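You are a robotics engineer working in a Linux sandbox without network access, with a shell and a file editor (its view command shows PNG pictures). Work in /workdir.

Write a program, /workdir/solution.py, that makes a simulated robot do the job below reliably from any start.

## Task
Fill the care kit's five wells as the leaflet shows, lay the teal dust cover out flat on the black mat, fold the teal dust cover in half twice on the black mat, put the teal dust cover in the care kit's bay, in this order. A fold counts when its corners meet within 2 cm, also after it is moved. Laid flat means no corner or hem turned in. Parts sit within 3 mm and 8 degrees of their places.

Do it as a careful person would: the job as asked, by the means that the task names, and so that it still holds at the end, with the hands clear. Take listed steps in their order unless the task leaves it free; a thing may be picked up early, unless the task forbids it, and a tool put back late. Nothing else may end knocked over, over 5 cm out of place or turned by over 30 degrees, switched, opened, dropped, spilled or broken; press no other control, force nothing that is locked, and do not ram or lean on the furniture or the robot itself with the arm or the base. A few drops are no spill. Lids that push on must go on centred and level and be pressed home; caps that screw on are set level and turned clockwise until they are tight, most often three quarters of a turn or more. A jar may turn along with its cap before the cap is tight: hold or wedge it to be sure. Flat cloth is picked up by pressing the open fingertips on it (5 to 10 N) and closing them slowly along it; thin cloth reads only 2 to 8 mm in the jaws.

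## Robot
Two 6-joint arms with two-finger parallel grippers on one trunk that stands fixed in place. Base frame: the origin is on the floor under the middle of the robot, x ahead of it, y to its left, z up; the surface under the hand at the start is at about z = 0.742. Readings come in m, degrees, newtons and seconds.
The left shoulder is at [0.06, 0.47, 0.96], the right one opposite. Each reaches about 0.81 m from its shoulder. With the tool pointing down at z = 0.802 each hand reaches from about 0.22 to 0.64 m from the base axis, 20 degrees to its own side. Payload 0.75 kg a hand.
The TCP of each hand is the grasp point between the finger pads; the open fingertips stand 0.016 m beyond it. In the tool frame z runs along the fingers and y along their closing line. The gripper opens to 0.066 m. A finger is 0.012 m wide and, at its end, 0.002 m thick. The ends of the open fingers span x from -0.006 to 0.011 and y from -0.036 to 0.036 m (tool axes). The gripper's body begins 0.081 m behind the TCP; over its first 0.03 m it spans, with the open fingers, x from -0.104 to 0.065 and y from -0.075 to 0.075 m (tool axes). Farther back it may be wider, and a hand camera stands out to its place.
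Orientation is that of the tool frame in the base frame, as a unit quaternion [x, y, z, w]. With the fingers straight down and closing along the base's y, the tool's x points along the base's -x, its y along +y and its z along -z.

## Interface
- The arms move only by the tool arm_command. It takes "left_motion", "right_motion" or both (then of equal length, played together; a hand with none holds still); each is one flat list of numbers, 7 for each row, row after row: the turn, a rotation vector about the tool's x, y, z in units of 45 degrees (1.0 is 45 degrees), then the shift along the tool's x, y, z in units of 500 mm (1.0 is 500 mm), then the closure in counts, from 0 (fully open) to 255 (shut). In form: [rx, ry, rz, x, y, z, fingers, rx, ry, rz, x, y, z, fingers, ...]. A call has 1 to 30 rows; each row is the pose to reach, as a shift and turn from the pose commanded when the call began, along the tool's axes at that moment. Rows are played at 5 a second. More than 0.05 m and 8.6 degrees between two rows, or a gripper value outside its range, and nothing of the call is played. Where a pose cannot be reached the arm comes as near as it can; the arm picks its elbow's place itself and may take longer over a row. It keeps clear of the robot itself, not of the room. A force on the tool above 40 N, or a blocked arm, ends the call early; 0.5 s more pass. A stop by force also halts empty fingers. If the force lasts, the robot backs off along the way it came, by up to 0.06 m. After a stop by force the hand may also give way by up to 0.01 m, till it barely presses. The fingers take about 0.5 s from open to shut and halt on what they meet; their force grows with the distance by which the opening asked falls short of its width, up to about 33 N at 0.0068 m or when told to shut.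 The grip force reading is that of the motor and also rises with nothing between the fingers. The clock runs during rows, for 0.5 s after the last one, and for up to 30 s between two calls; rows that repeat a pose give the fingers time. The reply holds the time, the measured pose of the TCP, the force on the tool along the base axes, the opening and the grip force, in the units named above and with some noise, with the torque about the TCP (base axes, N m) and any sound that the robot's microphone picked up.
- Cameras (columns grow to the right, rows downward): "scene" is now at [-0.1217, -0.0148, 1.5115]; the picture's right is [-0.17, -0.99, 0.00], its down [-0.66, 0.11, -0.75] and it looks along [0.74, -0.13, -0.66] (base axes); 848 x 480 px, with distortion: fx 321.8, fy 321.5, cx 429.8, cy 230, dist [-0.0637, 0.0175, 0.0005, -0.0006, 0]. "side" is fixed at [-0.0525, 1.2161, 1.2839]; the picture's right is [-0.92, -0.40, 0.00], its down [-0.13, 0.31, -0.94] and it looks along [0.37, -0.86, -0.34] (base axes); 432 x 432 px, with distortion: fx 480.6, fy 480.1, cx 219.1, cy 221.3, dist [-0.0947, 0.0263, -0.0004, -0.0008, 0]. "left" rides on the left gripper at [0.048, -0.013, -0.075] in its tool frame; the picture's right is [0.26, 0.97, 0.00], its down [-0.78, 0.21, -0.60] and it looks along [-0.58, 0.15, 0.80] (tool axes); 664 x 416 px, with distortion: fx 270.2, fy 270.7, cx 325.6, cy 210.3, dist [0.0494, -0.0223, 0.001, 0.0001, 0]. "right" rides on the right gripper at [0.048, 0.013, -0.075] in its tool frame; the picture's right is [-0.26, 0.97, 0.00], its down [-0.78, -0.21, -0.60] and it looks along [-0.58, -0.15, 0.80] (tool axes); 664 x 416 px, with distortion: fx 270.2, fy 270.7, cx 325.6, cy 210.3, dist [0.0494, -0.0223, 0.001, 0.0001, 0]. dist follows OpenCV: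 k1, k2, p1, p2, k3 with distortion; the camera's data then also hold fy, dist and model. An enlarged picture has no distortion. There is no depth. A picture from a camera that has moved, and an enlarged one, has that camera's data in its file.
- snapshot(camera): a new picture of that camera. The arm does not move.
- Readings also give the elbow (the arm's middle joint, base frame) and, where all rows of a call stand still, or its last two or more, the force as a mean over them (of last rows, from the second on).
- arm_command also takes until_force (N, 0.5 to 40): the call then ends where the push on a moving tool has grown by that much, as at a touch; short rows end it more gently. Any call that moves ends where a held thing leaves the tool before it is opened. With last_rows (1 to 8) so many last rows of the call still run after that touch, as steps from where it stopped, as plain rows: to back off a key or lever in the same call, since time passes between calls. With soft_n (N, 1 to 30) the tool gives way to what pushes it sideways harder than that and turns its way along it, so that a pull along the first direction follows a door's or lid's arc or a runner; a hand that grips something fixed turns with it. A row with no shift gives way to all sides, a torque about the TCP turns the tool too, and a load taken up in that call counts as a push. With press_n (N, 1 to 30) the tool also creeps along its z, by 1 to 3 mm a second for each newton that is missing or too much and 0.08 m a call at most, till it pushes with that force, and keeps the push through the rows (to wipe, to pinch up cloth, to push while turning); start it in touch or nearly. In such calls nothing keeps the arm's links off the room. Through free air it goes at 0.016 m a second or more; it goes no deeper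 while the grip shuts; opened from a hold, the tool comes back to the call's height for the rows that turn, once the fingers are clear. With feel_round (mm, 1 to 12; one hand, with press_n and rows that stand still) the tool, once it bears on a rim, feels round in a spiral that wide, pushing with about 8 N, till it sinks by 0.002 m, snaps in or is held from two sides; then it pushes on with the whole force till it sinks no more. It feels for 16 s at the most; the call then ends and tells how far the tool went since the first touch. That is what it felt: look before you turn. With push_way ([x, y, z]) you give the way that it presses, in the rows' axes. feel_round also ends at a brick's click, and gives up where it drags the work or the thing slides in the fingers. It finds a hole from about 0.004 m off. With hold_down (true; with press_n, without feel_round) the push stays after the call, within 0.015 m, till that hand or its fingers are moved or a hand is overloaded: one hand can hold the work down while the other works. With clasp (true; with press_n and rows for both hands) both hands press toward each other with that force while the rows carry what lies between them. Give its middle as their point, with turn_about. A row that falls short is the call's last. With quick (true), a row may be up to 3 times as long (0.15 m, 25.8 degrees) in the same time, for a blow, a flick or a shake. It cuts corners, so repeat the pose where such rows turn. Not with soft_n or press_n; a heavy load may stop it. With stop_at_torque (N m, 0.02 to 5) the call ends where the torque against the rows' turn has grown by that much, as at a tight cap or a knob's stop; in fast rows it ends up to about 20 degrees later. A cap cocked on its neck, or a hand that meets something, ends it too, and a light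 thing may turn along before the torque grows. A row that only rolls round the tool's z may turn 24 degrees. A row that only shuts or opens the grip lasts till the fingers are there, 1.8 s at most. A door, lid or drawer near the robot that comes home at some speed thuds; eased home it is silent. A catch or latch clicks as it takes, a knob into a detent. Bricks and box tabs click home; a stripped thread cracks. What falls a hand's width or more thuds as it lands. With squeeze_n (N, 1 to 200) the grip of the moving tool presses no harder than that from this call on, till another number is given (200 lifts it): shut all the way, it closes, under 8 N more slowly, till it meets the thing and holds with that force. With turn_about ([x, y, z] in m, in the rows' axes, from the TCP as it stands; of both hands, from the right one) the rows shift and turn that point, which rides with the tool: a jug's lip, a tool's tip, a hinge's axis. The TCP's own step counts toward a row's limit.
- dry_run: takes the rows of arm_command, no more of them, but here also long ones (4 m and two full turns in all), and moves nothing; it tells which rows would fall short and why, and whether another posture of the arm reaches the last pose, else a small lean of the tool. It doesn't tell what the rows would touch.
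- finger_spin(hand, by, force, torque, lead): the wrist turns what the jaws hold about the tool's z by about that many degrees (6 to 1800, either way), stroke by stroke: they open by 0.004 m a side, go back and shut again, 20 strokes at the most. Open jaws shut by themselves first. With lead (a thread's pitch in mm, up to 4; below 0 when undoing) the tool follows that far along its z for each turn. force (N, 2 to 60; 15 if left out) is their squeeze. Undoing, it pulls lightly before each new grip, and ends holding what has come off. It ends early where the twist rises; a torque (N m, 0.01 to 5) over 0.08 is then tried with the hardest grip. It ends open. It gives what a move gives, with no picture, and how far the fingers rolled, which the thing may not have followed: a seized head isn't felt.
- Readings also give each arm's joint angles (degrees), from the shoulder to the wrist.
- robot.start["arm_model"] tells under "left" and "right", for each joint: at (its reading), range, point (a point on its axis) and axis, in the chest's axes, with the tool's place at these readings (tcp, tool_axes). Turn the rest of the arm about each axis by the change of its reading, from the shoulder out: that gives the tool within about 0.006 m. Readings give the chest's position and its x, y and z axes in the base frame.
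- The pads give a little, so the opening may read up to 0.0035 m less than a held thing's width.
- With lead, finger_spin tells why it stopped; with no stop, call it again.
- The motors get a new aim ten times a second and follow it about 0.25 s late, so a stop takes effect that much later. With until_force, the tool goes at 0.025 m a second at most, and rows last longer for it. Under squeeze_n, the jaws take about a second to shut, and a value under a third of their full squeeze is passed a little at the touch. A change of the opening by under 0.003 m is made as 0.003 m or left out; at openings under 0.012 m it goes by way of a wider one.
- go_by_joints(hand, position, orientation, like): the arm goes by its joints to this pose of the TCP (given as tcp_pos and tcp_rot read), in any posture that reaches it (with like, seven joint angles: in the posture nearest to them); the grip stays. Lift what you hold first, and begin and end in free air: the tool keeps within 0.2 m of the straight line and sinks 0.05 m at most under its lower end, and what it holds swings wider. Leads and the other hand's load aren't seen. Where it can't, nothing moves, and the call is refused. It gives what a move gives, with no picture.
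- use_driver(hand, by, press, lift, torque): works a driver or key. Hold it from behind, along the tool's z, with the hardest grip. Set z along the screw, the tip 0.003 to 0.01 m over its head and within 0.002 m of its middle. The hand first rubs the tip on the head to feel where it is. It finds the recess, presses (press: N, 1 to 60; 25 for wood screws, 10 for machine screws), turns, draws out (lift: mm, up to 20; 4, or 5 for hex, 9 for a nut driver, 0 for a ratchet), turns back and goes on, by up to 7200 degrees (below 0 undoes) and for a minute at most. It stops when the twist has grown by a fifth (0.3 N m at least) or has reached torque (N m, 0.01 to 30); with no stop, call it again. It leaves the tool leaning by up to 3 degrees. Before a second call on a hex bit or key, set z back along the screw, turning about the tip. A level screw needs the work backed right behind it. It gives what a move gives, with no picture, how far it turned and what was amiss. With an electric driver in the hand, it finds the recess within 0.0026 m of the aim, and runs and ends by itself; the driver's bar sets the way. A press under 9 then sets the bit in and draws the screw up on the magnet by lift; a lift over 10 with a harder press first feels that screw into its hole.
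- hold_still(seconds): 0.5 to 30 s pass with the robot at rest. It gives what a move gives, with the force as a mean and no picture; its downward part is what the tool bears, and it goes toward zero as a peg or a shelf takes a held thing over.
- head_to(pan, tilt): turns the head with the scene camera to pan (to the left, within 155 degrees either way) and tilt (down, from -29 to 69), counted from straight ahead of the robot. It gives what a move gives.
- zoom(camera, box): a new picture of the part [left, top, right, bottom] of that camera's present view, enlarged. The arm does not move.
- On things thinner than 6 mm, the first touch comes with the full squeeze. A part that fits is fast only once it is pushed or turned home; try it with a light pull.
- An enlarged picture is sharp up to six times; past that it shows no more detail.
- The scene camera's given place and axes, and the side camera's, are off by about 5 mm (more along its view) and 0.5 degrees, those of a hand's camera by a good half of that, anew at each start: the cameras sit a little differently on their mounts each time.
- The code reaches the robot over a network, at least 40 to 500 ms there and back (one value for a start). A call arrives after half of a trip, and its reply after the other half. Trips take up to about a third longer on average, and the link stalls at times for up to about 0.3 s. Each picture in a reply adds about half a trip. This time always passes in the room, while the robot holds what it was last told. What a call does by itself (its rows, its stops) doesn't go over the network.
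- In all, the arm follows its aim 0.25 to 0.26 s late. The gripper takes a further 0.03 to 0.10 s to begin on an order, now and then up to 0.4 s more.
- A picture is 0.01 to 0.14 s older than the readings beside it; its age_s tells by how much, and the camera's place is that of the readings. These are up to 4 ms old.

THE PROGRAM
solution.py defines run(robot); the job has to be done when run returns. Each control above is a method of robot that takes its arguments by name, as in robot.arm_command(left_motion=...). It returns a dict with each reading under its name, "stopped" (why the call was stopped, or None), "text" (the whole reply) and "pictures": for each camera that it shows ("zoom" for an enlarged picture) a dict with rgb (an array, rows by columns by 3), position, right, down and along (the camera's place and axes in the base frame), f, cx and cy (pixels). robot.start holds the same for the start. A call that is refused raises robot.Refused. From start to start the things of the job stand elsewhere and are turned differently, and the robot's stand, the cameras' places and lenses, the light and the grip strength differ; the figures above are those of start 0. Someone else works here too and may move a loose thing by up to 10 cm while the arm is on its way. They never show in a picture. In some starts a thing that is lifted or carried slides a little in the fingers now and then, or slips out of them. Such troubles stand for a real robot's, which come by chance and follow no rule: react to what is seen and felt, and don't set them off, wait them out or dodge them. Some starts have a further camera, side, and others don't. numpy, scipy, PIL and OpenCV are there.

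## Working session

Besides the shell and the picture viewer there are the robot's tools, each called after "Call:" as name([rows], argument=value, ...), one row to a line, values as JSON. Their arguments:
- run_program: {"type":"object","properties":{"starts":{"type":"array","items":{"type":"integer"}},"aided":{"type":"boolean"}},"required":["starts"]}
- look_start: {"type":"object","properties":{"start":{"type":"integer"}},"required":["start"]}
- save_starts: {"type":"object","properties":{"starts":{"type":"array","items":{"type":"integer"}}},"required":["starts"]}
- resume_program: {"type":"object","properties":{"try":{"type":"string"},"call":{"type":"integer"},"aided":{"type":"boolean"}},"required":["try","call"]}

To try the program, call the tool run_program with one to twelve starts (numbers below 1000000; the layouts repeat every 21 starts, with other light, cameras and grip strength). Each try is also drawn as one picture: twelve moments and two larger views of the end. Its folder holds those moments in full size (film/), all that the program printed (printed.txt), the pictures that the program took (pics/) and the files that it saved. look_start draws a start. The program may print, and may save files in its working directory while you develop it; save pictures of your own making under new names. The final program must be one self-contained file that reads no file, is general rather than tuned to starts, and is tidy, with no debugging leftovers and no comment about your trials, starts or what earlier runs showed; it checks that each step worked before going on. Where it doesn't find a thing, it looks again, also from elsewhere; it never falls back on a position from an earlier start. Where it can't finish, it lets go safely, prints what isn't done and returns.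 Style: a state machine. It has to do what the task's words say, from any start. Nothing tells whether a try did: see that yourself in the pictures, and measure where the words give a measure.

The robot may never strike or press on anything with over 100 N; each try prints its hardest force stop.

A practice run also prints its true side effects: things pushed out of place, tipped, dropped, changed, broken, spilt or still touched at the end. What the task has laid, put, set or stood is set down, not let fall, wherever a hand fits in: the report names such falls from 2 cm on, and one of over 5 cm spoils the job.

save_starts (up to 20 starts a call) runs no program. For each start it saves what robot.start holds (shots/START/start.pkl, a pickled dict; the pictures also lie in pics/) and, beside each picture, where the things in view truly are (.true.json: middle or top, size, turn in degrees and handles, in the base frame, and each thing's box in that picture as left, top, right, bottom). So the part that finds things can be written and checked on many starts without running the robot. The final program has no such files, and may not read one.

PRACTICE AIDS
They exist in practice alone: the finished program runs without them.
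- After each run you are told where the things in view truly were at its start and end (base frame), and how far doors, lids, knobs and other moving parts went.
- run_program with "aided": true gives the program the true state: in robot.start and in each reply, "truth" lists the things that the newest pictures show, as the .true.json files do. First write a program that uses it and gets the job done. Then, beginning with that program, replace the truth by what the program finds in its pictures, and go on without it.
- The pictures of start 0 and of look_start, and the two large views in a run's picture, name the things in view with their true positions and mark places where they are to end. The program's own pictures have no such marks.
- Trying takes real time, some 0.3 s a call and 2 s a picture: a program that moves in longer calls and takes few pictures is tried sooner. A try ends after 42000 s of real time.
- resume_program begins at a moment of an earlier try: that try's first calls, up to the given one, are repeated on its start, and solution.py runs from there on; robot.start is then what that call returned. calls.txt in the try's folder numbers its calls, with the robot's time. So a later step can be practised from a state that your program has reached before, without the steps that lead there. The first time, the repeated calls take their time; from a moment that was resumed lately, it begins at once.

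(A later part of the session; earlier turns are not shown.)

```bash
cd /workdir/dev; cat p2_arm.py; cat p7_pinch.py
```

```text
# ---------------------------------------------------------------- arms

JOINTS = [0, 1, 3, 4, 5, 6]
WRIST_BACK = 0.2  # from the TCP back to the wrist
ELBOW_STRAIGHT = math.radians(11)


class Arm:
    """Kinematics of one arm, as its motors read it and as it truly stands.

    The fit holds: six joint offsets, a turn and a shift of the arm's foot, a turn and a shift of the
    hand camera on its mount, and the flex of elbow and wrist under the arm's weight.
    """

    FIT_MEAN = np.r_[np.zeros(18), -0.001, -0.002]
    FIT_SPREAD = np.r_[[0.02, 0.01, 0.01, 0.06, 0.02, 0.02], [0.008] * 3, [0.008] * 3, [0.004] * 3, [0.002] * 3,
                       0.0005, 0.001]

    def __init__(self, name, start):
        model, chest = start["arm_model"][name], np.array(start["chest position"], float)
        frame = np.array(start["chest axes"], float).T
        self.name = name
        self.zero = np.radians(np.array(model["at"], float)[JOINTS])
        self.limits = np.radians(np.array(model["range"], float)[JOINTS])
        self.points = np.array(model["point"], float)[JOINTS] @ frame.T + chest
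        self.axes = unit(np.array(model["axis"], float)[JOINTS]) @ frame.T
        self.tcp = frame @ model["tcp"] + chest
        self.tool = Rotation.from_matrix(frame @ np.array(model["tool_axes"], float).T).as_matrix()
        self.shoulder = self.points[1]
        self.fit = self.FIT_MEAN.copy()
        self.grip = 0.0
        self.read(start)
        self.aim, self.adrift = self.q.copy(), True

    def read(self, reply):
        rough = np.radians(np.array(reply[self.name + "_joint angles"], float)[JOINTS])
        self.read_pos = np.array(reply[self.name + "_tcp_pos"], float)
        pos, axes, points, ways = self.chain(rough)
        shift = self.jacobian(pos, points, ways)[:3]
        self.q = rough + shift.T @ np.linalg.solve(shift @ shift.T + 1e-3 * np.eye(3), self.read_pos - pos)
        self.read_axes = self.chain(self.q)[1]
        self.opening = reply[self.name + "_width"]
        self.force = np.array(reply[self.name + "_wrist_force"], float)

    def chain(self, q):
        """Tool pose, joint places and joint axes for the joint angles q."""
        turn, shift = np.eye(3), np.zeros(3)
        points, ways = np.empty((6, 3)), np.empty((6, 3))
        for j in range(6):
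            points[j], ways[j] = turn @ self.points[j] + shift, turn @ self.axes[j]
            turn = turn @ rot(self.axes[j] * (q[j] - self.zero[j]))
            shift = points[j] - turn @ self.points[j]
        return turn @ self.tcp + shift, turn @ self.tool, points, ways

    @staticmethod
    def jacobian(pos, points, ways):
        return np.vstack([cross(ways, pos - points).T, ways.T])

    @staticmethod
    def load(pos, points, ways):
        """Rough torque of the arm's own weight on each joint."""
        middles = np.array([points[1] + points[2], points[2] + points[4], points[4] + pos]) / 2
        carried = np.array([[1, 1, 1], [1, 1, 1], [0, 1, 1], [0, 0, 1], [0, 0, 1], [0, 0, 1]]) * [7.8, 7.8, 8.8]
        lever = carried @ middles - carried.sum(1)[:, None] * points
        return lever[:, 0] * ways[:, 1] - lever[:, 1] * ways[:, 0]

    def true_chain(self, q, fit=None):
        fit = self.fit if fit is None else fit
        pos, _, points, ways = self.chain(q)
        flex = self.load(pos, points, ways) * [0, 0, fit[18], 0, fit[19], 0]
        pos, axes, points, ways = self.chain(q + fit[:6] + flex)
        turn = rot(fit[6:9])
        shift = self.shoulder + fit[9:12] - turn @ self.shoulder
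        return turn @ pos + shift, turn @ axes, points @ turn.T + shift, ways @ turn.T

    @property
    def pose(self):
        return self.true_chain(self.q)[:2]

    @property
    def tip(self):
        pos, axes = self.pose
        return pos + axes @ TIP

    def camera_pose(self, q, mount, fit=None):
        """True pose of the hand camera, whose stated place in the tool frame is mount."""
        fit = self.fit if fit is None else fit
        pos, axes = self.true_chain(q, fit)[:2]
        return axes @ rot(fit[12:15]) @ mount[0], pos + axes @ (mount[1] + fit[15:18])

    def solve(self, pos, axes, q):
        """Joint readings, near q, at which the tool truly has this pose; None where it is out of reach."""
        q = np.array(q, float)
        for _ in range(25):
            now, now_axes, points, ways = self.true_chain(q)
            error = np.r_[pos - now, cv2.Rodrigues(axes @ now_axes.T)[0].ravel()]
            if abs(error).max() < 5e-5:
                free = (q > self.limits[:, 0] + 0.05).all() and (q < self.limits[:, 1] - 0.05).all()
                return q if free and q[2] > ELBOW_STRAIGHT + 0.15 else None
            jac = self.jacobian(now, points, ways)
            step = np.linalg.solve(jac.T @ jac + 1e-6 * np.eye(6), jac.T @ error)
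            q += step * min(1.0, 0.4 / abs(step).max())
        return None

    def stretch(self, pos, axes):
        """Distance from the shoulder to the wrist, with a surcharge for a low wrist; beyond 0.59 it is out of reach."""
        wrist = pos - WRIST_BACK * axes[:, 2] - self.shoulder
        return length(wrist) + 0.27 * max(-wrist[2], 0.0)

    def bearing(self, pos):
        return heading(np.asarray(pos)[:2] - self.shoulder[:2])

    def guess(self, pos, axes):
        """Joint angles near the pose, with the elbow up and the forearm not rolled."""
        side, wrist = SIDE[self.name], pos - WRIST_BACK * axes[:, 2] - self.shoulder
        bearing = heading(wrist)
        half = math.acos(min(length(wrist) / 0.606, 0.99))
        rise = math.atan2(wrist[2], length(wrist[:2]))
        lift, bend = math.pi / 2 - rise - half - ELBOW_STRAIGHT, 2 * half + ELBOW_STRAIGHT
        tilt = math.atan2(axes[:2, 2] @ way(bearing), -axes[2, 2])
        roll = wrap(heading(axes[:2, 1]) - 90 - bearing)
        return np.array([-side * math.radians(bearing), lift, bend, 0.0, math.pi - lift - bend - tilt,
                         side * math.radians(roll)])

    def posture(self, pos, axes):
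        """Joint readings for the pose, or None."""
        if not 0.2 < self.stretch(pos, axes) < 0.6:
            return None
        return self.solve(pos, axes, self.guess(pos, axes))

    def play(self, q):
        """How far each joint sags beyond its aim, and how far friction lets it trail."""
        pos, _, points, ways = self.chain(q)
        load = self.load(pos, points, ways)
        sag = np.array([0, 0.18 * load[1], 0.1 * load[2], 0, 0, 0])
        trail = np.array([0.16, 0.35 + 0.1 * abs(load[1]), 0.45, 0.22, 0.25, 0.25])
        return np.radians(sag), np.radians(trail)


def tip_pose(tip, axes):
    """The tool pose that puts the fingers' ends at tip."""
    return np.asarray(tip, float) - axes @ TIP, axes


def blend(start, goal, share):
    """The pose part of the way between two poses."""
    return start[0] + (goal[0] - start[0]) * share, start[1] @ rot(rotvec(start[1].T @ goal[1]) * share)


def counts(opening):
    return float(np.clip(255 * (1 - opening / FULL_OPENING), 0, 255))


class Rig:
    """The robot's controls, in true coordinates and with the joints' sag and friction made up for."""

    def __init__(self, robot):
        self.robot = robot
        self.arms = {name: Arm(name, robot.start) for name in HANDS}
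        self.stopped = None
        self.head_turn, self.head_shift = np.eye(3), np.zeros(3)
        self.head = None

    def __getitem__(self, name):
        return self.arms[name]

    def note(self, reply):
        for arm in self.arms.values():
            arm.read(reply)
        self.stopped = reply["stopped"] or ("out of reach" if "out of reach" in reply.get("text", "") else None)
        return reply

    def wait(self, seconds):
        self.note(self.robot.hold_still(seconds=seconds))

    def jump(self, name, q):
        """Goes to a posture by the joints, in free air; after it the arm's aim is known exactly."""
        arm = self[name]
        aim = q - arm.play(q)[0]
        pos, axes = arm.chain(aim)[:2]
        like = np.insert(np.degrees(aim), 2, 0.0)
        self.note(self.robot.go_by_joints(hand=name, position=pos.tolist(), like=like.tolist(),
                                          orientation=Rotation.from_matrix(axes).as_quat().tolist()))
        arm.aim, arm.adrift = aim, False

    def arrive(self, postures):
        """Checks, in free air, that the hands have come to the ends of these tracks, and sets them right if not."""
        for name, track in postures.items():
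            arm, limit = self[name], self[name].play(track[-1])[1] + 0.028
            if (abs(arm.q - track[-1]) > limit).any():
                hook("astray", self, name, track[-1])
                self.jump(name, track[-1])
                if (abs(arm.q - track[-1]) > 1.5 * limit).any():
                    raise Trouble(f"the {name} hand is held up on its way")

    def motion(self, name, rows):
        """Rows of joint aims and a grip, in the form that the robot takes."""
        origin, frame = self[name].chain(self[name].aim)[:2]
        poses = [self[name].chain(row)[:2] for row in rows]
        return np.ravel([np.r_[np.degrees(rotvec(frame.T @ axes)) / 45, (pos - origin) @ frame / 0.5, row[6]]
                         for (pos, axes), row in zip(poses, rows)]).tolist()

    def allows(self, name, postures):
        """True unless the robot would hold the arm back on this track, for the sake of its own body."""
        rows = self.aims(name, postures)
        rows = rows[::-math.ceil(len(rows) / 30)][::-1]
        return "fall short" not in self.robot.dry_run(**{name + "_motion": self.motion(name, rows)})["text"]

    def send(self, tracks, **options):
        """Plays rows of joint aims and a grip, one list for each hand. False if the robot stopped early."""
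        rows = {name: [np.r_[self[name].aim, self[name].grip]] for name in tracks}
        for k in range(len(next(iter(tracks.values())))):
            parts = 1
            for name, track in tracks.items():
                before, after = self[name].chain(rows[name][-1]), self[name].chain(track[k])
                turn = math.degrees(length(rotvec(before[1].T @ after[1])))
                parts = max(parts, math.ceil(length(after[0] - before[0]) / 0.048), math.ceil(turn / 8.3))
            for name, track in tracks.items():
                rows[name] += list(np.linspace(rows[name][-1], track[k], parts + 1)[1:])
        total = len(next(iter(rows.values()))) - 1
        size = math.ceil(total / math.ceil(total / 30))
        for first in range(1, total + 1, size):
            motions = {name + "_motion": self.motion(name, track[first:first + size]) for name, track in rows.items()}
            self.note(self.robot.arm_command(**motions, **options))
            for name, track in rows.items():
                arm, last = self[name], track[first:first + size][-1]
                arm.aim, arm.grip = last[:6], last[6]
                if self.stopped:
                    arm.aim, arm.adrift = arm.q - arm.play(arm.q)[0], True
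            if self.stopped:
                return False
        return True

    def trace(self, paths, speed, spin, begin=None):
        """Joint readings, row by row, that take each hand along its path of poses; the hands keep in step."""
        postures = {name: [begin[name] if begin else self[name].q] for name in paths}
        now = {name: self[name].true_chain(postures[name][0])[:2] for name in paths}
        legs = len(next(iter(paths.values())))
        spans = []
        for leg in range(legs):
            span = 1e-6
            for name, path in paths.items():
                start, goal = path[leg - 1] if leg else now[name], path[leg]
                span = max(span, length(goal[0] - start[0]) / speed,
                           math.degrees(length(rotvec(start[1].T @ goal[1]))) / spin)
            spans.append(span)
        times = np.r_[0, np.cumsum(spans)]
        for moment in np.linspace(0, times[-1], max(1, math.ceil(times[-1] / 0.2)) + 1)[1:]:
            leg = min(int(np.searchsorted(times, moment)) - 1, legs - 1)
            for name, path in paths.items():
                pose = blend(path[leg - 1] if leg else now[name], path[leg], (moment - times[leg]) / spans[leg])
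                q = self[name].solve(*pose, postures[name][-1])
                if q is None:
                    raise Trouble(f"the {name} hand cannot reach {np.round(pose[0], 3)}")
                postures[name].append(q)
        return postures

    def aims(self, name, postures, opening=None):
        """Rows that lead each joint by as much as it will trail."""
        arm, rows = self[name], []
        grips = np.linspace(arm.grip, arm.grip if opening is None else counts(opening), len(postures))[1:]
        for before, q, closure in zip(postures, postures[1:], grips):
            sag, trail = arm.play(q)
            rows.append(np.r_[q - sag + trail * np.clip((q - before) / 0.0008, -1, 1), closure])
        return rows

    def move(self, paths, speed=0.18, spin=36.0, opening=None, **options):
        """Takes hands along straight legs through the given true poses. False if the robot stopped early."""
        return self.follow(self.trace(paths, speed, spin), opening, **options)

    def follow(self, postures, opening=None, **options):
        openings = opening if isinstance(opening, dict) else dict.fromkeys(postures, opening)
        return self.send({name: self.aims(name, track, openings[name]) for name, track in postures.items()}, **options)

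    def creep(self, name, goal, rows=1):
        """Rows to a near goal that lead each joint by as much as it trails now, if it goes on the same way."""
        arm = self[name]
        q = arm.solve(*goal, arm.q)
        if q is None:
            raise Trouble(f"the {name} hand cannot reach {np.round(goal[0], 3)}")
        sag, trail = arm.play(arm.q)
        error = q - arm.q
        lead = (arm.aim + sag - arm.q) * np.sign(error)
        lead = np.where(lead > 0.5 * trail, np.minimum(lead, 2 * trail), 0.85 * trail) * np.sign(error)
        return [np.r_[np.where(abs(error) > 0.0006, step - arm.play(step)[0] + lead, arm.aim), arm.grip]
                for step in np.linspace(arm.q, q, rows + 1)[1:]]

    def settle(self, goals, within=0.0008, tries=4):
        """Works off what is left between the hands and their goals, in free air."""
        for _ in range(tries):
            tracks = {name: self.creep(name, (pos, axes)) for name, (pos, axes) in goals.items()
                      if length(self[name].pose[0] - pos) > within or length(rotvec(self[name].pose[1].T @ axes)) > 0.012}
            if not tracks or not self.send(tracks):
                return

    def jaws(self, names, opening, rows=1, **options):
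        """Changes the opening over so many rows while the arms hold their aims."""
        tracks = {name: [np.r_[self[name].aim, closure]
                         for closure in np.linspace(self[name].grip, counts(opening), rows + 1)[1:]] for name in names}
        return self.send(tracks, **options)

    def turn_head(self, pan, tilt):
        self.note(self.robot.head_to(pan=pan, tilt=tilt))
        self.wait(0.5)

    def _true_camera(self, name, picture):
        camera = Camera(picture)
        if name == "scene":
            return camera.placed(camera.axes @ self.head_turn, camera.pos + camera.axes @ self.head_shift)
        arm = self[name]
        camera.mount = arm.read_axes.T @ camera.axes, (camera.pos - arm.read_pos) @ arm.read_axes
        camera.q, camera.opening = arm.q, arm.opening
        camera.axes, camera.pos = arm.camera_pose(arm.q, camera.mount)
        return camera

    def look(self, name):
        camera = self._true_camera(name, self.robot.snapshot(camera=name)["pictures"][name])
        if name == "scene":
            self.head = camera
        return camera

    def enlarge(self, points, margin=6):
        """An enlarged picture from the head camera that holds all these points."""
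        pixels = self.head.pixel(points)
        low = np.clip(pixels.min(0) - margin, 0, self.head.size - 21)
        high = np.clip(pixels.max(0) + margin, low + 20, self.head.size - 1)
        reply = self.robot.zoom(camera="scene", box=[int(v) for v in (*low, *high)])
        return self._true_camera("scene", reply["pictures"]["zoom"])


# ---------------------------------------------------------------- handling the cloth

STIFFNESS = np.array([340.0, 340.0, 340.0, 100.0, 100.0, 100.0])  # N m a radian, for each joint
PRESS = 7.0
LAYER = 0.002
DECK = Block((0.0, 0.0), 0.895, half=(0.157, 0.8))  # the robot's own
# Turning cloth over: share of the way, and of the greatest height.
ARC = ((0.06, 0.38), (0.2, 0.8), (0.5, 1.0), (0.72, 0.8), (0.87, 0.42), (0.955, 0.16), (1.0, 0.0))


class Slip(Trouble):
    """What a hand held has left it."""


class Pinch:
    """Where and how a hand pinches cloth.

    layers counts the cloth under the finger on the tool's -y and +y side; still is the side (-1 or 1) whose
    finger stays put while the other sweeps, or 0 if both move.
    """

    def __init__(self, point, azimuth, tilt, opening, layers, still=0, cost=0.0):
        self.point, self.azimuth, self.tilt, self.opening = np.array(point[:2], float), azimuth, tilt, opening
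        self.layers, self.still, self.cost = layers, still, cost
        self.base = MAT_Z

    def pose(self, rise=0.0, opening=None):
        """The tool's pose once the jaws have closed to this opening."""
        opening = max(self.opening if opening is None else opening, 2 * LAYER * max(*self.layers, 1))
        low, high = (max(LAYER * count - 0.001, 0.0006) for count in self.layers)
        bank = float(np.clip((high - low) / opening, -0.12, 0.12))
        centre = self.point + self.still * way(self.azimuth + 90) * (self.opening - opening) / 2
        level = (low + high) / 2 + self.still * (high - low - bank * opening) / 2
        level += 0.005 * abs(math.sin(math.radians(self.tilt)))
        return tip_pose(at(centre, self.base + level + rise), attitude(self.azimuth, self.tilt, math.degrees(bank)))

    def shut(self):
        """Where the fingers meet."""
        return self.point + self.still * way(self.azimuth + 90) * self.opening / 2


def azimuth_of(axes):
    return heading(axes[:, 1]) - 90


def upright(arm, tip, azimuth):
    """The pose with the fingers' ends at tip, as upright as the reach and as near the azimuth as the wrist allows."""
    bearing = arm.bearing(tip)
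    return leaned(arm, np.asarray(tip, float), attitude(bearing + np.clip(wrap(azimuth - bearing), -120, 120)))


def pinch_options(arm, point, jaw_way, opening, layers, still, blocks, cost=0.0):
    """The ways, best first, in which the arm can pinch with jaws that close along jaw_way."""
    options = []
    for flip in (1, -1):
        azimuth = jaw_way - 90 * flip
        swing = wrap(azimuth - arm.bearing(point))
        for tilt in (-40, -34, -28, -20, -10, 0, 10, 20, 28, 34, 40) if abs(swing) < 165 else ():
            plan = Pinch(point, azimuth, tilt, opening, layers[::flip], still * flip)
            stretch = [arm.stretch(*plan.pose(0.0, width)) for width in (opening, 0.0)]
            plan.cost = cost + (tilt / 25) ** 2 + (swing / 80) ** 2 + max(0, max(stretch) - 0.57) * 80
            if min(stretch) > 0.24 and max(stretch) < 0.588:
                options.append(plan)
    for plan in sorted(options, key=lambda plan: plan.cost):
        if hand_gap(plan.pose(), opening, blocks) > 0.005:
            q = arm.posture(*plan.pose())
            if q is not None and abs(q[5]) < 2.88 and q[4] > 0.3 and forearm_gap(arm, q, blocks) > 0.01:
                yield plan


def plan_pinch(arm, outline, spot, jaw_way, blocks, weight, facing):
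    """The best way for this arm to pinch the cloth at the spot, with jaws closing about along jaw_way; or None.

    If facing is a point, the hand's azimuth has to be toward it.
    """
    plans = []
    for off in sorted(range(-60, 61, 10), key=abs):
        cost = weight * (off / 20) ** 2
        if all(cost < plan.cost for plan in plans):
            point, opening = outline.bite(spot, jaw_way + off, 0.056)
            layers = (outline.inside(point + np.outer([-1, 1], way(jaw_way + off)) * opening / 2) > 0).astype(int)
            options = pinch_options(arm, point, jaw_way + off, opening, layers, layers[1] - layers[0], blocks, cost)
            plans += itertools.islice((plan for plan in options
                                       if facing is None or way(plan.azimuth) @ unit(facing[:2] - spot) > -0.1), 1)
    return min(plans, key=lambda plan: plan.cost, default=None)


def plan_tip_pinch(arm, outline, tip, blocks, facing=None):
    """A pinch astride a pointed tip, or across the edge of a blunt one."""
    pointed = tip.angle < 118
    spot = tip.point + tip.inward * (0.022 if tip.angle < 85 else 0.016)
    return plan_pinch(arm, outline, spot, heading(tip.inward) + 90 * pointed, blocks, 1.0 if pointed else 0.3, facing)


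def holds(arm):
    return arm.grip > 250 and arm.opening > 0.0003


def pressed(rig, postures, openings, forces):
    """Rows that follow the postures while the jaws change and the fingertips press down with these forces."""
    tracks = {}
    for name, track in postures.items():
        tracks[name] = rig.aims(name, track, openings.get(name))
        for row, q, force in zip(tracks[name], track[1:], np.linspace(*forces, len(track))[1:]):
            pos, _, points, ways = rig[name].chain(q)
            row[:6] -= force * Arm.jacobian(pos, points, ways)[2] / STIFFNESS
    return tracks


def touch_down(rig, poses, force):
    """Lowers the fingertips to these poses and presses; returns the postures at which they touch."""
    descent = rig.trace({name: [pose] for name, pose in poses.items()}, 0.035, 36)
    tracks = pressed(rig, descent, {}, (0.0, 0.0))
    for name, track in tracks.items():
        pos, _, points, ways = rig[name].chain(descent[name][-1])
        track.append(track[-1] - np.r_[force * Arm.jacobian(pos, points, ways)[2] / STIFFNESS, 0])
    rig.send(tracks)
    return {name: track[-1] for name, track in descent.items()}


def pinch(rig, plans, blocks):
    """Presses the open fingertips down, closes them slowly and lifts a little; returns the hands that hold cloth."""
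    travel(rig, {name: plan.pose(0.035) for name, plan in plans.items()}, blocks,
           {name: plan.opening for name, plan in plans.items()})
    return pinch_here(rig, plans)


def pinch_here(rig, plans):
    hook("hover", rig, plans)
    postures = {name: [q] for name, q in touch_down(rig, {name: plan.pose() for name, plan in plans.items()}, PRESS).items()}
    hook("down", rig, plans)
    for share in np.linspace(1, 0, 17)[1:]:
        for name, plan in plans.items():
            q = rig[name].solve(*plan.pose(0.0, share * plan.opening), postures[name][-1])
            postures[name].append(postures[name][-1] if q is None else q)
    tracks = pressed(rig, postures, dict.fromkeys(plans, 0.0), (PRESS, 0.7 * PRESS))
    while tracks and not rig.send(tracks):
        done = max(int(min(np.interp(-rig[name].opening, [-plan.opening, 0], [0, 16]) for name, plan in plans.items())),
                   20 - len(next(iter(tracks.values()))))
        tracks = {name: track[done - 16:] for name, track in tracks.items()} if done < 16 else None
    hook("shut", rig, plans)
    rig.jaws(plans, 0.0)
    for _ in range(3):
        if rig.move({name: [plan.pose(0.035, 0.0)] for name, plan in plans.items()}, speed=0.05, opening=0.0):
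            break
    hook("lift", rig, plans)
    return [name for name in plans if holds(rig[name])]


def carry_along(rig, postures, holders=None):
    """Moves hands, of which these or all hold something, and goes on after a stop as long as they still hold it."""
    for _ in range(4):
        arrived = rig.follow(postures)
        if not all(holds(rig[name]) for name in holders or postures):
            raise Slip("the load slipped out of the fingers")
        if arrived:
            return
        done = int(np.argmin(sum(length(np.array(track) - rig[name].q) for name, track in postures.items())))
        postures = {name: [rig[name].q] + track[min(done + 1, len(track) - 1):] for name, track in postures.items()}
    raise Trouble(f"the hand keeps being stopped: {rig.stopped}")


def carry(rig, paths, speed=0.13):
    carry_along(rig, rig.trace(paths, speed, 36))


def let_go(rig, aways, opening=0.03):
    """Opens the jaws, each toward the given direction while its other finger stays put, and lifts them clear."""
    starts = {}
    for name, away in aways.items():
        axes = rig[name].pose[1]
        shift = axes[:, 1] * float(np.clip(3 * (at(away, 0.0) @ axes[:, 1]), -1, 1)) * opening / 2
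        starts[name] = rig[name].tip + at(shift, max(shift[2], 0.0) + 0.001), axes
    rig.move({name: [leaned(rig[name], tip, axes, 0.588)] for name, (tip, axes) in starts.items()}, 0.02, opening=opening)
    rig.move({name: [leaned(rig[name], tip + at(aways[name] * out, up), axes, 0.588) for out, up in ((0.004, 0.025), (0.01, 0.06))]
              for name, (tip, axes) in starts.items()}, speed=0.08, opening=opening)


def flat_axes(side, direction, dip, roll=0.0):
    """Tool axes for a flat grip from the left or the right: one finger above the other, pointing down by dip."""
    return attitude(side * direction, 90 - dip) @ rot([0, 0, -side * math.radians(90 + roll)])


def draw_out(rig, names, opening=0.018):
    """Opens leaning jaws above their lower fingers, and draws them back from the cloth."""
    paths = {}
    for name in names:
        tip, axes = rig[name].tip, rig[name].pose[1]
        tip = tip + axes[:, 1] * np.clip(3 * axes[2, 1], -1, 1) * opening / 2
        paths[name] = [leaned(rig[name], tip - back * axes[:, 2], axes, 0.588) for back in (0.0, 0.07)]
    rig.move({name: path[:1] for name, path in paths.items()}, 0.02, opening=opening)
    rig.move({name: path[1:] for name, path in paths.items()}, 0.06)


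def pointing_in(arm, tip, dip, roll):
    """The pose at tip in which the fingers point across to the other side, as far as the reach allows."""
    for direction in range(-90, -44, 2):
        axes = flat_axes(SIDE[arm.name], direction, dip, roll)
        if arm.stretch(*tip_pose(tip, axes)) < 0.58:
            break
    return leaned(arm, np.asarray(tip), axes, 0.582)
```

```bash
cd /workdir/runs; for s in 2 4 6 11; do echo "--- $s"; sed -n '/STATE fold_once/,$p' 096_start$s/out.txt | grep -v -e '^SEE' -e 'rect' -e '\[reply\]' -e 'kit' -e 'stopped' | cut -c1-210; done
```

```text
--- 2
== STATE fold_once 259 t 545
  FLAT [({3: [0, 3, 6]}, [1.0, -1.0]), ({2: [-10, -5, 14]}, [-7.0, -5.0]), ({1: [2, 6, 1]}, [-3.0, 5.0]), ({0: [3, 1, 4]}, [4.0, -0.0])]
  STROKE left out 42 az -48 tilt 36 steep 6 corners {2: [-9, 3, 13]}
  STROKE right out -36 az 54 tilt 4 steep 6 corners {1: [-2, 6, 1]}
    shut tip [0.1 3.7 4.2] w 2.0 {2: [3, 5, 1]}
    shut tip [ 0.7 -2.5  2. ] w 1.8 {1: [2, 10, 2]}
    lifted left w 2.0 z 30 {2: [2, 2, 27]}
    lifted right w 1.8 z 26 {1: [1, 11, 26]}
  corner left moved [4. 4.] {3: [-2, 1, 6]}
  corner right moved [-2. -1.] {0: [3, 1, 4]}
    landed left tip [ 27. -23.   9.] {2: [31, -21, 8], 3: [-2, 1, 6]}
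    landed right tip [29. 17.  8.] {0: [3, 1, 4], 1: [23, 29, 7]}
    open left tip [ 5. -1. 67.] {2: [28, -9, 14], 3: [-2, 1, 5]}
    open right tip [ 5.  1. 68.] {0: [3, 1, 4], 1: [21, 25, 11]}
    ironed left tip [ 14. -14.  49.] {2: [9, -1, 15], 3: [-2, 1, 4]}
    ironed right tip [17. 10. 49.] {0: [3, 1, 4], 1: [22, 26, 11]}
== STATE fold_twice 284 t 594
G strip     n286 t600 top 0.760 rel [[-18, -222, 4], [2, -197, 11], [14, 209, 15], [3, 211, 4]] max 433 plan 433 sides [ 32 406  16 433] w [65.3, 65.3]
  corner left moved [1. 0.] {2: [8, -1, 15], 3: [-3, 1, 4]}
  corner right moved [0. 0.] {0: [3, 1, 4], 1: [22, 26, 11]}
  STROKE right out 134 az 44 tilt 12 steep 12 corners {2: [-6, -5, 15], 3: [3, 1, 4]}
    shut tip [-6.9  2.8  2.8] w 2.7 {2: [9, -7, 27], 3: [8, 1, 7]}
    lifted right w 2.7 z 24 {2: [-1, -10, 47], 3: [0, -1, 28]}
   left behind 0.0
  corner right moved [1. 0.] {0: [2, 2, 4], 1: [16, 35, 11]}
    landed right tip [25. 22. 10.] {0: [2, 2, 4], 1: [15, 32, 10], 2: [32, 11, 30], 3: [29, 19, 13]}
    open right tip [ 1.  3. 68.] {0: [2, 2, 3], 1: [0, 23, 8], 2: [-1, -6, 5], 3: [17, 12, 13]}
    ironed right tip [11. 17. 52.] {0: [2, 2, 3], 1: [0, 22, 7], 2: [-1, -6, 3], 3: [10, 10, 14]}
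== STATE stow 313 t 649
G packet    n315 t654 top 0.780 rel [[-1, -5, 3], [-3, 15, 7], [-5, -13, 3], [8, 3, 14]] max 28 plan 28 sides [20 28 23 16] w [65.3, 65.3]
  corner right moved [-3. -9.] {0: [5, 11, 3], 1: [3, 31, 7], 2: [1, 3, 3], 3: [13, 19, 14]}
  STROKE right out -128 az -38 tilt -16 steep 12 corners {0: [-11, -3, 3], 1: [-26, -17, 5], 2: [-2, 0, 4], 3: [-23, -1, 9]}
    shut tip [-4.6 -6.8  6.4] w 1.8 {0: [29, -3, 2], 1: [0, -14, 10], 2: [7, 0, 8], 3: [4, -3, 6]}
    lifted right w 1.8 z 31 {0: [21, -3, 4], 1: [-4, -14, 14], 2: [-1, -1, 33], 3: [-3, -3, 29]}
   left behind 0.5222222222222223
  STROKE right out -128 az -38 tilt -16 steep 12 corners {0: [-11, -3, 3], 1: [-28, -17, 6], 2: [-10, -1, 11], 3: [-26, -2, 6]}
    shut tip [-3.5 -4.7  6.6] w 1.8 {0: [27, -1, 5], 1: [-3, -13, 10], 2: [7, -2, 15], 3: [4, -1, 6]}
    lifted right w 1.8 z 32 {0: [24, -2, 5], 1: [-1, -14, 14], 2: [-1, -2, 40], 3: [-1, -1, 31]}
   left behind 0.48333333333333334
  STROKE right out -128 az -38 tilt -16 steep 12 corners {0: [-12, -2, 5], 1: [-44, -13, 9], 2: [-20, -12, 7], 3: [-39, -2, 8]}
    shut tip [-0.6  1.4  6.5] w 2.5 {0: [0, 0, 11], 1: [-9, -11, 12], 2: [1, -7, 21], 3: [-6, -1, 8]}
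    lifted right w 2.5 z 31 {0: [0, 1, 36], 1: [-12, -13, 28], 2: [-2, -5, 45], 3: [-6, 0, 32]}
   left behind 0.0
    laid {0: [0, 1, 19], 1: [-10, -9, 15], 2: [-2, -8, 26], 3: [-7, 0, 20]}
BAY open 0.24 top 0.780 [[0.617, -0.653, 0.755], [0.594, -0.642, 0.756], [0.609, -0.659, 0.753], [0.608, -0.64, 0.756]] sides [0.026 0.023 0.019 0.016] diag [0.01  0.014]
G bay       n356 t720 top 0.780 rel [[10, -5, 13], [-13, 6, 14], [2, -11, 11], [1, 8, 14]] max 26 plan 25 sides [26 23 19 16] w [65.3, 30.0]
== END None 356 720.3
--- 4
== STATE fold_once 227 t 498
  FLAT [({1: [8, 2, 1]}, [6.0, 1.0]), ({0: [-8, 1, 5]}, [-6.0, -2.0]), ({3: [-18, 8, 21]}, [1.0, 1.0]), ({2: [3, -1, 2]}, [3.0, -2.0])]
  STROKE left out 39 az -51 tilt 36 steep 6 corners {0: [-3, 5, 3]}
  STROKE right out -39 az 51 tilt 8 steep 6 corners {3: [-18, -4, 21]}
    shut tip [1.4 3.7 4.1] w 1.4 {0: [3, -1, 1]}
    shut tip [-0.  -2.9  2.5] w 1.6 {3: [3, 1, 22]}
    lifted left w 1.4 z 29 {0: [0, -3, 26]}
    lifted right w 1.6 z 28 {3: [-1, 2, 47]}
  corner left moved [-5.  2.] {1: [7, -1, 1]}
  corner right moved [-3.  0.] {2: [4, 1, 2]}
    landed left tip [ 26. -23.   9.] {0: [25, -25, 5], 1: [7, -1, 1]}
    landed right tip [29. 18.  7.] {2: [4, 1, 2], 3: [27, 24, 26]}
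    open left tip [ 5. -2. 68.] {0: [23, -26, 21], 1: [7, -1, 1]}
    open right tip [ 5.  4. 68.] {2: [4, 1, 2], 3: [11, 12, 10]}
    ironed left tip [ 15. -16.  47.] {0: [14, -7, 15], 1: [6, 0, 1]}
    ironed right tip [20.  8. 50.] {2: [4, 1, 2], 3: [11, 12, 9]}
== STATE fold_twice 252 t 549
G strip     n254 t555 top 0.762 rel [[24, 210, 15], [16, 217, 1], [-24, -219, 2], [-17, -208, 9]] max 438 plan 438 sides [ 18 438  15 420] w [64.5, 65.6]
  corner left moved [-1. -0.] {0: [14, -7, 15], 1: [6, 0, 1]}
  corner right moved [0. 0.] {2: [4, 1, 2], 3: [11, 12, 9]}
  STROKE right out 139 az 49 tilt 36 steep 12 corners {0: [-14, -4, 14], 1: [-4, -4, 1]}
    shut tip [-4.8  1.4  5.8] w 2.2 {0: [6, 1, 15], 1: [4, -5, 1]}
    lifted right w 1.9 z 32 {0: [0, -1, 41], 1: [1, -7, 27]}
   left behind 0.0
  corner right moved [-0.  0.] {2: [4, 1, 2], 3: [11, 12, 8]}
    landed right tip [32. 18. 11.] {0: [34, 17, 18], 1: [34, 19, 5], 2: [4, 1, 4], 3: [9, 12, 6]}
    open right tip [ 8.  3. 72.] {0: [26, 3, 19], 1: [31, 23, 22], 2: [4, 1, 3], 3: [10, 11, 7]}
    ironed right tip [21.  7. 52.] {0: [23, -2, 13], 1: [18, 13, 28], 2: [4, 1, 3], 3: [11, 10, 6]}
== STATE stow 280 t 614
G packet    n282 t619 top 0.783 rel [[9, -8, 13], [4, 8, 28], [-10, -5, 3], [-3, 5, 6]] max 31 plan 19 sides [22 31 12 18] w [64.5, 65.1]
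  corner right moved [-0. -5.] {0: [24, 3, 13], 1: [19, 18, 28], 2: [5, 6, 3], 3: [12, 15, 6]}
  STROKE right out -123 az -33 tilt -16 steep 12 corners {0: [-15, 16, 13], 1: [-22, 4, 19], 2: [-7, 1, 1], 3: [-18, 1, 3]}
    shut tip [-1.6 -2.3  5.9] w 1.9 {0: [3, 5, 18], 1: [4, 1, 22], 2: [23, -2, 1], 3: [16, -1, 4]}
    lifted right w 1.9 z 31 {0: [-2, 6, 45], 1: [-2, 1, 48], 2: [25, 0, 3], 3: [16, 3, 8]}
   left behind 0.4888888888888889
  STROKE right out -123 az -33 tilt -16 steep 12 corners {0: [-14, 12, 23], 1: [-30, 6, 24], 2: [-13, 1, 3], 3: [-19, 3, 4]}
    shut tip [-3.5 -4.6  5.7] w 1.6 {0: [25, 16, 13], 1: [8, 2, 23], 2: [23, 1, 1], 3: [17, 3, 2]}
    lifted right w 1.6 z 31 {0: [20, 14, 28], 1: [-2, 3, 50], 2: [23, 1, 3], 3: [15, 4, 7]}
   left behind 0.5222222222222223
  STROKE right out -123 az -33 tilt -16 steep 12 corners {0: [-8, 18, 1], 1: [-33, 2, 34], 2: [-13, 1, 3], 3: [-20, 3, 4]}
    shut tip [-3.5 -2.7  5.2] w 1.9 {0: [28, 15, 2], 1: [7, 3, 33], 2: [21, 0, 1], 3: [13, 3, 2]}
    lifted right w 1.9 z 31 {0: [26, 15, 16], 1: [-3, 5, 60], 2: [24, 1, 3], 3: [15, 3, 5]}
   left behind 0.4888888888888889
  STROKE right out -123 az -33 tilt -16 steep 12 corners {0: [-9, 16, 1], 1: [-20, 8, 30], 2: [-14, 0, 3], 3: [-22, 2, 4]}
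    shut tip [-2.9 -2.5  5.6] w 3.2 {0: [17, 11, 9], 1: [6, 5, 35], 2: [4, 3, 8], 3: [3, 5, 8]}
    lifted right w 3.0 z 32 {0: [14, 13, 38], 1: [-4, 6, 61], 2: [-1, 4, 34], 3: [-1, 7, 34]}
   left behind 0.0
    laid {0: [16, 12, 17], 1: [-2, -3, 40], 2: [1, 5, 14], 3: [0, 7, 14]}
BAY open 0.23 top 0.783 [[0.639, -0.542, 0.755], [0.621, -0.55, 0.775], [0.621, -0.55, 0.748], [0.618, -0.541, 0.751]] sides [0.028 0.027 0.01  0.021] diag [0.021 0.026]
G bay       n330 t705 top 0.783 rel [[14, 4, 13], [-4, -4, 33], [-4, -4, 6], [-7, 5, 9]] max 28 plan 21 sides [28 27 10 21] w [64.5, 30.5]
== END None 330 704.9
--- 6
== STATE fold_once 291 t 554
  FLAT [({2: [4, 1, 3]}, [4.0, -1.0]), ({3: [-23, -3, 23]}, [-4.0, 3.0]), ({0: [-40, 5, 20]}, [-6.0, 6.0]), ({1: [6, -2, 1]}, [5.0, -2.0])]
  STROKE left out 35 az -55 tilt 4 steep 6 corners {3: [-29, 8, 8]}
  STROKE right out -43 az 47 tilt 28 steep 6 corners {0: [-22, -30, 2]}
    shut tip [0.6 1.3 4.5] w 3.1 {3: [-6, 2, 1]}
    shut tip [ 0.9 -1.6  7.4] w 3.8 {0: [4, -26, 15]}
    lifted left w 1.9 z 26 {3: [-5, 0, 16]}
    lifted right w 3.0 z 30 {0: [5, -26, 35]}
  corner left moved [-1.  1.] {2: [6, 0, 3]}
  corner right moved [ 0. -1.] {1: [6, 1, 1]}
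    landed left tip [ 30. -20.   9.] {2: [6, 0, 3], 3: [27, -16, 2]}
    landed right tip [23. 25.  7.] {0: [39, 11, 21], 1: [6, 1, 1]}
    open left tip [ 5. -3. 69.] {2: [6, 0, 2], 3: [11, -16, 3]}
    open right tip [ 3.  6. 66.] {0: [27, 9, 17], 1: [6, 1, 1]}
    ironed left tip [ 16. -13.  49.] {2: [6, 0, 2], 3: [10, -16, 3]}
    ironed right tip [16. 15. 47.] {0: [19, 4, 12], 1: [6, 1, 1]}
== STATE fold_twice 317 t 609
G strip     n319 t614 top 0.766 rel [[13, -212, 12], [0, -215, 1], [-8, 222, 2], [-4, 206, 3]] max 437 plan 437 sides [ 17 437  17 418] w [65.2, 64.5]
  corner left moved [ 0. -0.] {2: [5, 1, 2], 3: [9, -15, 3]}
  corner right moved [0. 0.] {0: [19, 4, 12], 1: [6, 1, 1]}
  STROKE left out 127 az 37 tilt -16 steep 12 corners {2: [-3, -5, 2], 3: [-16, 5, 3]}
    shut tip [-1.6  0.4  4.5] w 2.3 {2: [2, -5, 7], 3: [1, 5, 2]}
    lifted left w 2.2 z 30 {2: [0, -6, 33], 3: [0, 4, 28]}
   left behind 0.0
  corner right moved [1. 1.] {0: [18, 3, 12], 1: [5, 0, 1]}
    landed right tip [22. 30. 12.] {0: [19, -3, 14], 1: [5, 0, 1], 2: [25, 29, 16], 3: [19, 32, 8]}
    open right tip [ 5.  7. 75.] {0: [22, -2, 12], 1: [5, 0, 1], 2: [16, 25, 21], 3: [17, 30, 23]}
    ironed right tip [14. 14. 53.] {0: [23, -4, 12], 1: [5, 0, 1], 2: [15, 27, 22], 3: [12, 16, 26]}
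== STATE stow 343 t 655
G packet    n345 t662 top 0.789 rel [[9, -14, 12], [-9, -10, 1], [1, 17, 22], [-2, 6, 26]] max 36 plan 32 sides [21 36 12 27] w [65.4, 64.5]
  corner right moved [-0. -5.] {0: [23, 1, 12], 1: [5, 5, 1], 2: [15, 32, 22], 3: [12, 21, 26]}
  STROKE right out -143 az -53 tilt 12 steep 24 corners {0: [-20, 13, 11], 1: [-7, -1, 1], 2: [-32, -16, 21], 3: [-23, -11, 22]}
    shut tip [-2.8  1.7  7.2] w 3.3 {0: [2, 9, 14], 1: [0, -6, 4], 2: [4, -21, 23], 3: [7, -16, 24]}
    lifted right w 3.2 z 33 {0: [-1, 12, 40], 1: [1, -3, 30], 2: [-2, -19, 47], 3: [-1, -13, 51]}
   left behind 0.0
    laid {0: [0, 14, 22], 1: [1, -2, 12], 2: [-4, -14, 28], 3: [-3, -12, 35]}
BAY open 0.26 top 0.788 [[0.622, -0.343, 0.761], [0.611, -0.356, 0.745], [0.591, -0.349, 0.767], [0.598, -0.354, 0.769]] sides [0.023 0.031 0.009 0.028] diag [0.032 0.027]
G bay       n362 t694 top 0.788 rel [[16, 8, 19], [5, -5, 3], [-15, 2, 25], [-8, -3, 27]] max 32 plan 32 sides [23 31  9 28] w [65.4, 29.7]
== END None 362 693.6
--- 11
== STATE fold_once 222 t 433
  FLAT [({1: [3, 2, 1]}, [3.0, 0.0]), ({0: [-9, 7, 1]}, [-0.0, -0.0]), ({3: [-9, 1, 17]}, [3.0, -3.0]), ({2: [1, 0, 1]}, [2.0, 0.0])]
  STROKE left out 39 az -51 tilt 32 steep 6 corners {0: [-3, 11, 1]}
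  STROKE right out -39 az 51 tilt 8 steep 6 corners {3: [-8, -5, 17]}
    shut tip [1.4 3.6 3.8] w 1.7 {0: [3, 12, 1]}
    shut tip [ 0.9 -2.5  3.1] w 1.7 {3: [4, -2, 23]}
    lifted left w 1.7 z 30 {0: [1, 9, 27]}
    lifted right w 1.7 z 27 {3: [1, 0, 47]}
  corner left moved [-2.  2.] {1: [1, 0, 1]}
  corner right moved [-3. -1.] {2: [3, 0, 1]}
    landed left tip [ 23. -26.   8.] {0: [31, -19, 26], 1: [1, 0, 1]}
    landed right tip [27. 17.  7.] {2: [3, 0, 1], 3: [26, 21, 27]}
    open left tip [ 3. -5. 68.] {0: [18, -7, 17], 1: [1, 0, 1]}
    open right tip [ 2.  3. 67.] {2: [3, 0, 2], 3: [9, 10, 13]}
    ironed left tip [ 15. -14.  47.] {0: [15, 0, 10], 1: [1, 0, 1]}
    ironed right tip [18.  8. 49.] {2: [3, 0, 1], 3: [5, 8, 11]}
== STATE fold_twice 247 t 477
G strip     n249 t482 top 0.760 rel [[23, 217, 10], [9, 217, 1], [-17, -221, 1], [-15, -213, 11]] max 440 plan 440 sides [ 17 439  13 432] w [65.1, 65.2]
  corner left moved [-1.  3.] {0: [16, -3, 10], 1: [2, -3, 1]}
  corner right moved [ 1. -0.] {2: [2, 0, 1], 3: [4, 8, 11]}
  STROKE right out 147 az 57 tilt 36 steep 12 corners {0: [-15, -6, 8], 1: [-4, 1, 1]}
    shut tip [-4.   0.5  6.7] w 2.0 {0: [4, -3, 10], 1: [4, 6, 7]}
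    lifted right w 2.0 z 31 {0: [0, -5, 35], 1: [0, 4, 31]}
   left behind 0.0
  corner right moved [-1.  0.] {2: [3, 0, 1], 3: [4, 9, 12]}
    landed right tip [33. 19. 15.] {0: [39, 12, 16], 1: [34, 20, 18], 2: [3, 1, 4], 3: [7, 6, 14]}
    open right tip [ 8.  8. 75.] {0: [34, 2, 12], 1: [21, 8, 27], 2: [3, 0, 3], 3: [5, 6, 11]}
    ironed right tip [19.  7. 52.] {0: [34, -1, 8], 1: [10, 8, 17], 2: [3, 0, 3], 3: [6, 6, 11]}
== STATE stow 275 t 535
G packet    n277 t540 top 0.788 rel [[21, -4, 8], [-3, 5, 17], [-10, -3, 3], [-7, 3, 11]] max 31 plan 31 sides [27 18 10 29] w [65.1, 65.0]
  corner right moved [-0. -1.] {0: [34, 0, 8], 1: [10, 9, 17], 2: [3, 1, 3], 3: [6, 7, 11]}
  STROKE right out -123 az -33 tilt -16 steep 12 corners {0: [-18, 27, 10], 1: [-17, 5, 17], 2: [-2, 2, 3], 3: [-9, 1, 11]}
    shut tip [-1.5 -0.4  7. ] w 2.5 {0: [2, 31, 15], 1: [4, -4, 29], 2: [1, 5, 4], 3: [3, 0, 16]}
    lifted right w 2.5 z 32 {0: [-1, 31, 39], 1: [-1, -3, 54], 2: [28, 3, 10], 3: [0, 1, 42]}
   left behind 0.5666666666666667
  STROKE right out -123 az -33 tilt -16 steep 12 corners {0: [-20, 28, 15], 1: [-14, -3, 15], 2: [-10, 1, 9], 3: [-13, 1, 10]}
    shut tip [-1.4 -0.6  6.3] w 3.2 {0: [2, 24, 27], 1: [3, 5, 27], 2: [2, 3, 13], 3: [4, 3, 21]}
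    lifted right w 3.2 z 31 {0: [-2, 26, 50], 1: [-2, 6, 51], 2: [0, 4, 38], 3: [0, 4, 46]}
   left behind 0.0
    laid {0: [0, 23, 40], 1: [-1, -1, 35], 2: [1, 2, 22], 3: [1, 1, 31]}
BAY open 0.22 top 0.789 [[0.641, -0.529, 0.772], [0.628, -0.552, 0.765], [0.626, -0.559, 0.748], [0.625, -0.56, 0.75]] sides [0.027 0.018 0.002 0.041] diag [0.041 0.017]
G bay       n303 t582 top 0.789 rel [[11, 21, 30], [-2, -2, 23], [-4, -9, 6], [-5, -10, 8]] max 41 plan 35 sides [27 18  2 41] w [65.1, 29.7]
== END None 303 582.4
```

```bash
cd /workdir/dev; cat view.py; python3 view.py 'eye[lr]' 3 620 096_start2 096_start4 096_start6 096_start11
```

```text
import sys,pickle,glob,re,numpy as np,cv2
def load(run):
    L=[]
    with open(f'/workdir/runs/{run}/log.pkl','rb') as f:
        while True:
            try: L.append(pickle.load(f))
            except EOFError: return L
def sheet(ims,n,w,out='a.png'):
    T=[]
    for tag,im in ims:
        h=int(w*482/848); s=min(w/im.shape[1],h/im.shape[0]); r=cv2.resize(im,None,fx=s,fy=s,interpolation=cv2.INTER_AREA); c=np.zeros((h,w,3),np.uint8); c[:r.shape[0],:r.shape[1]]=r[:h,:w]
        cv2.putText(c,tag,(3,13),0,.45,(255,0,0),1); T.append(c)
    while len(T)%n: T.append(T[0]*0)
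    cv2.imwrite('/workdir/pics/'+out,np.vstack([np.hstack(T[i:i+n]) for i in range(0,len(T),n)])[...,::-1])
if __name__=='__main__':
    pat,n,w=sys.argv[1],int(sys.argv[2]),int(sys.argv[3]); ims=[]
    for run in sys.argv[4:]:
        for e in load(run):
            if re.search(pat,e['tag']): ims.append((f"{run.split('start')[1]}:{e['n']} {e['tag']}",e.get('drawn',e['rgb'])))
    sheet(ims,n,w); print(len(ims))
12
```

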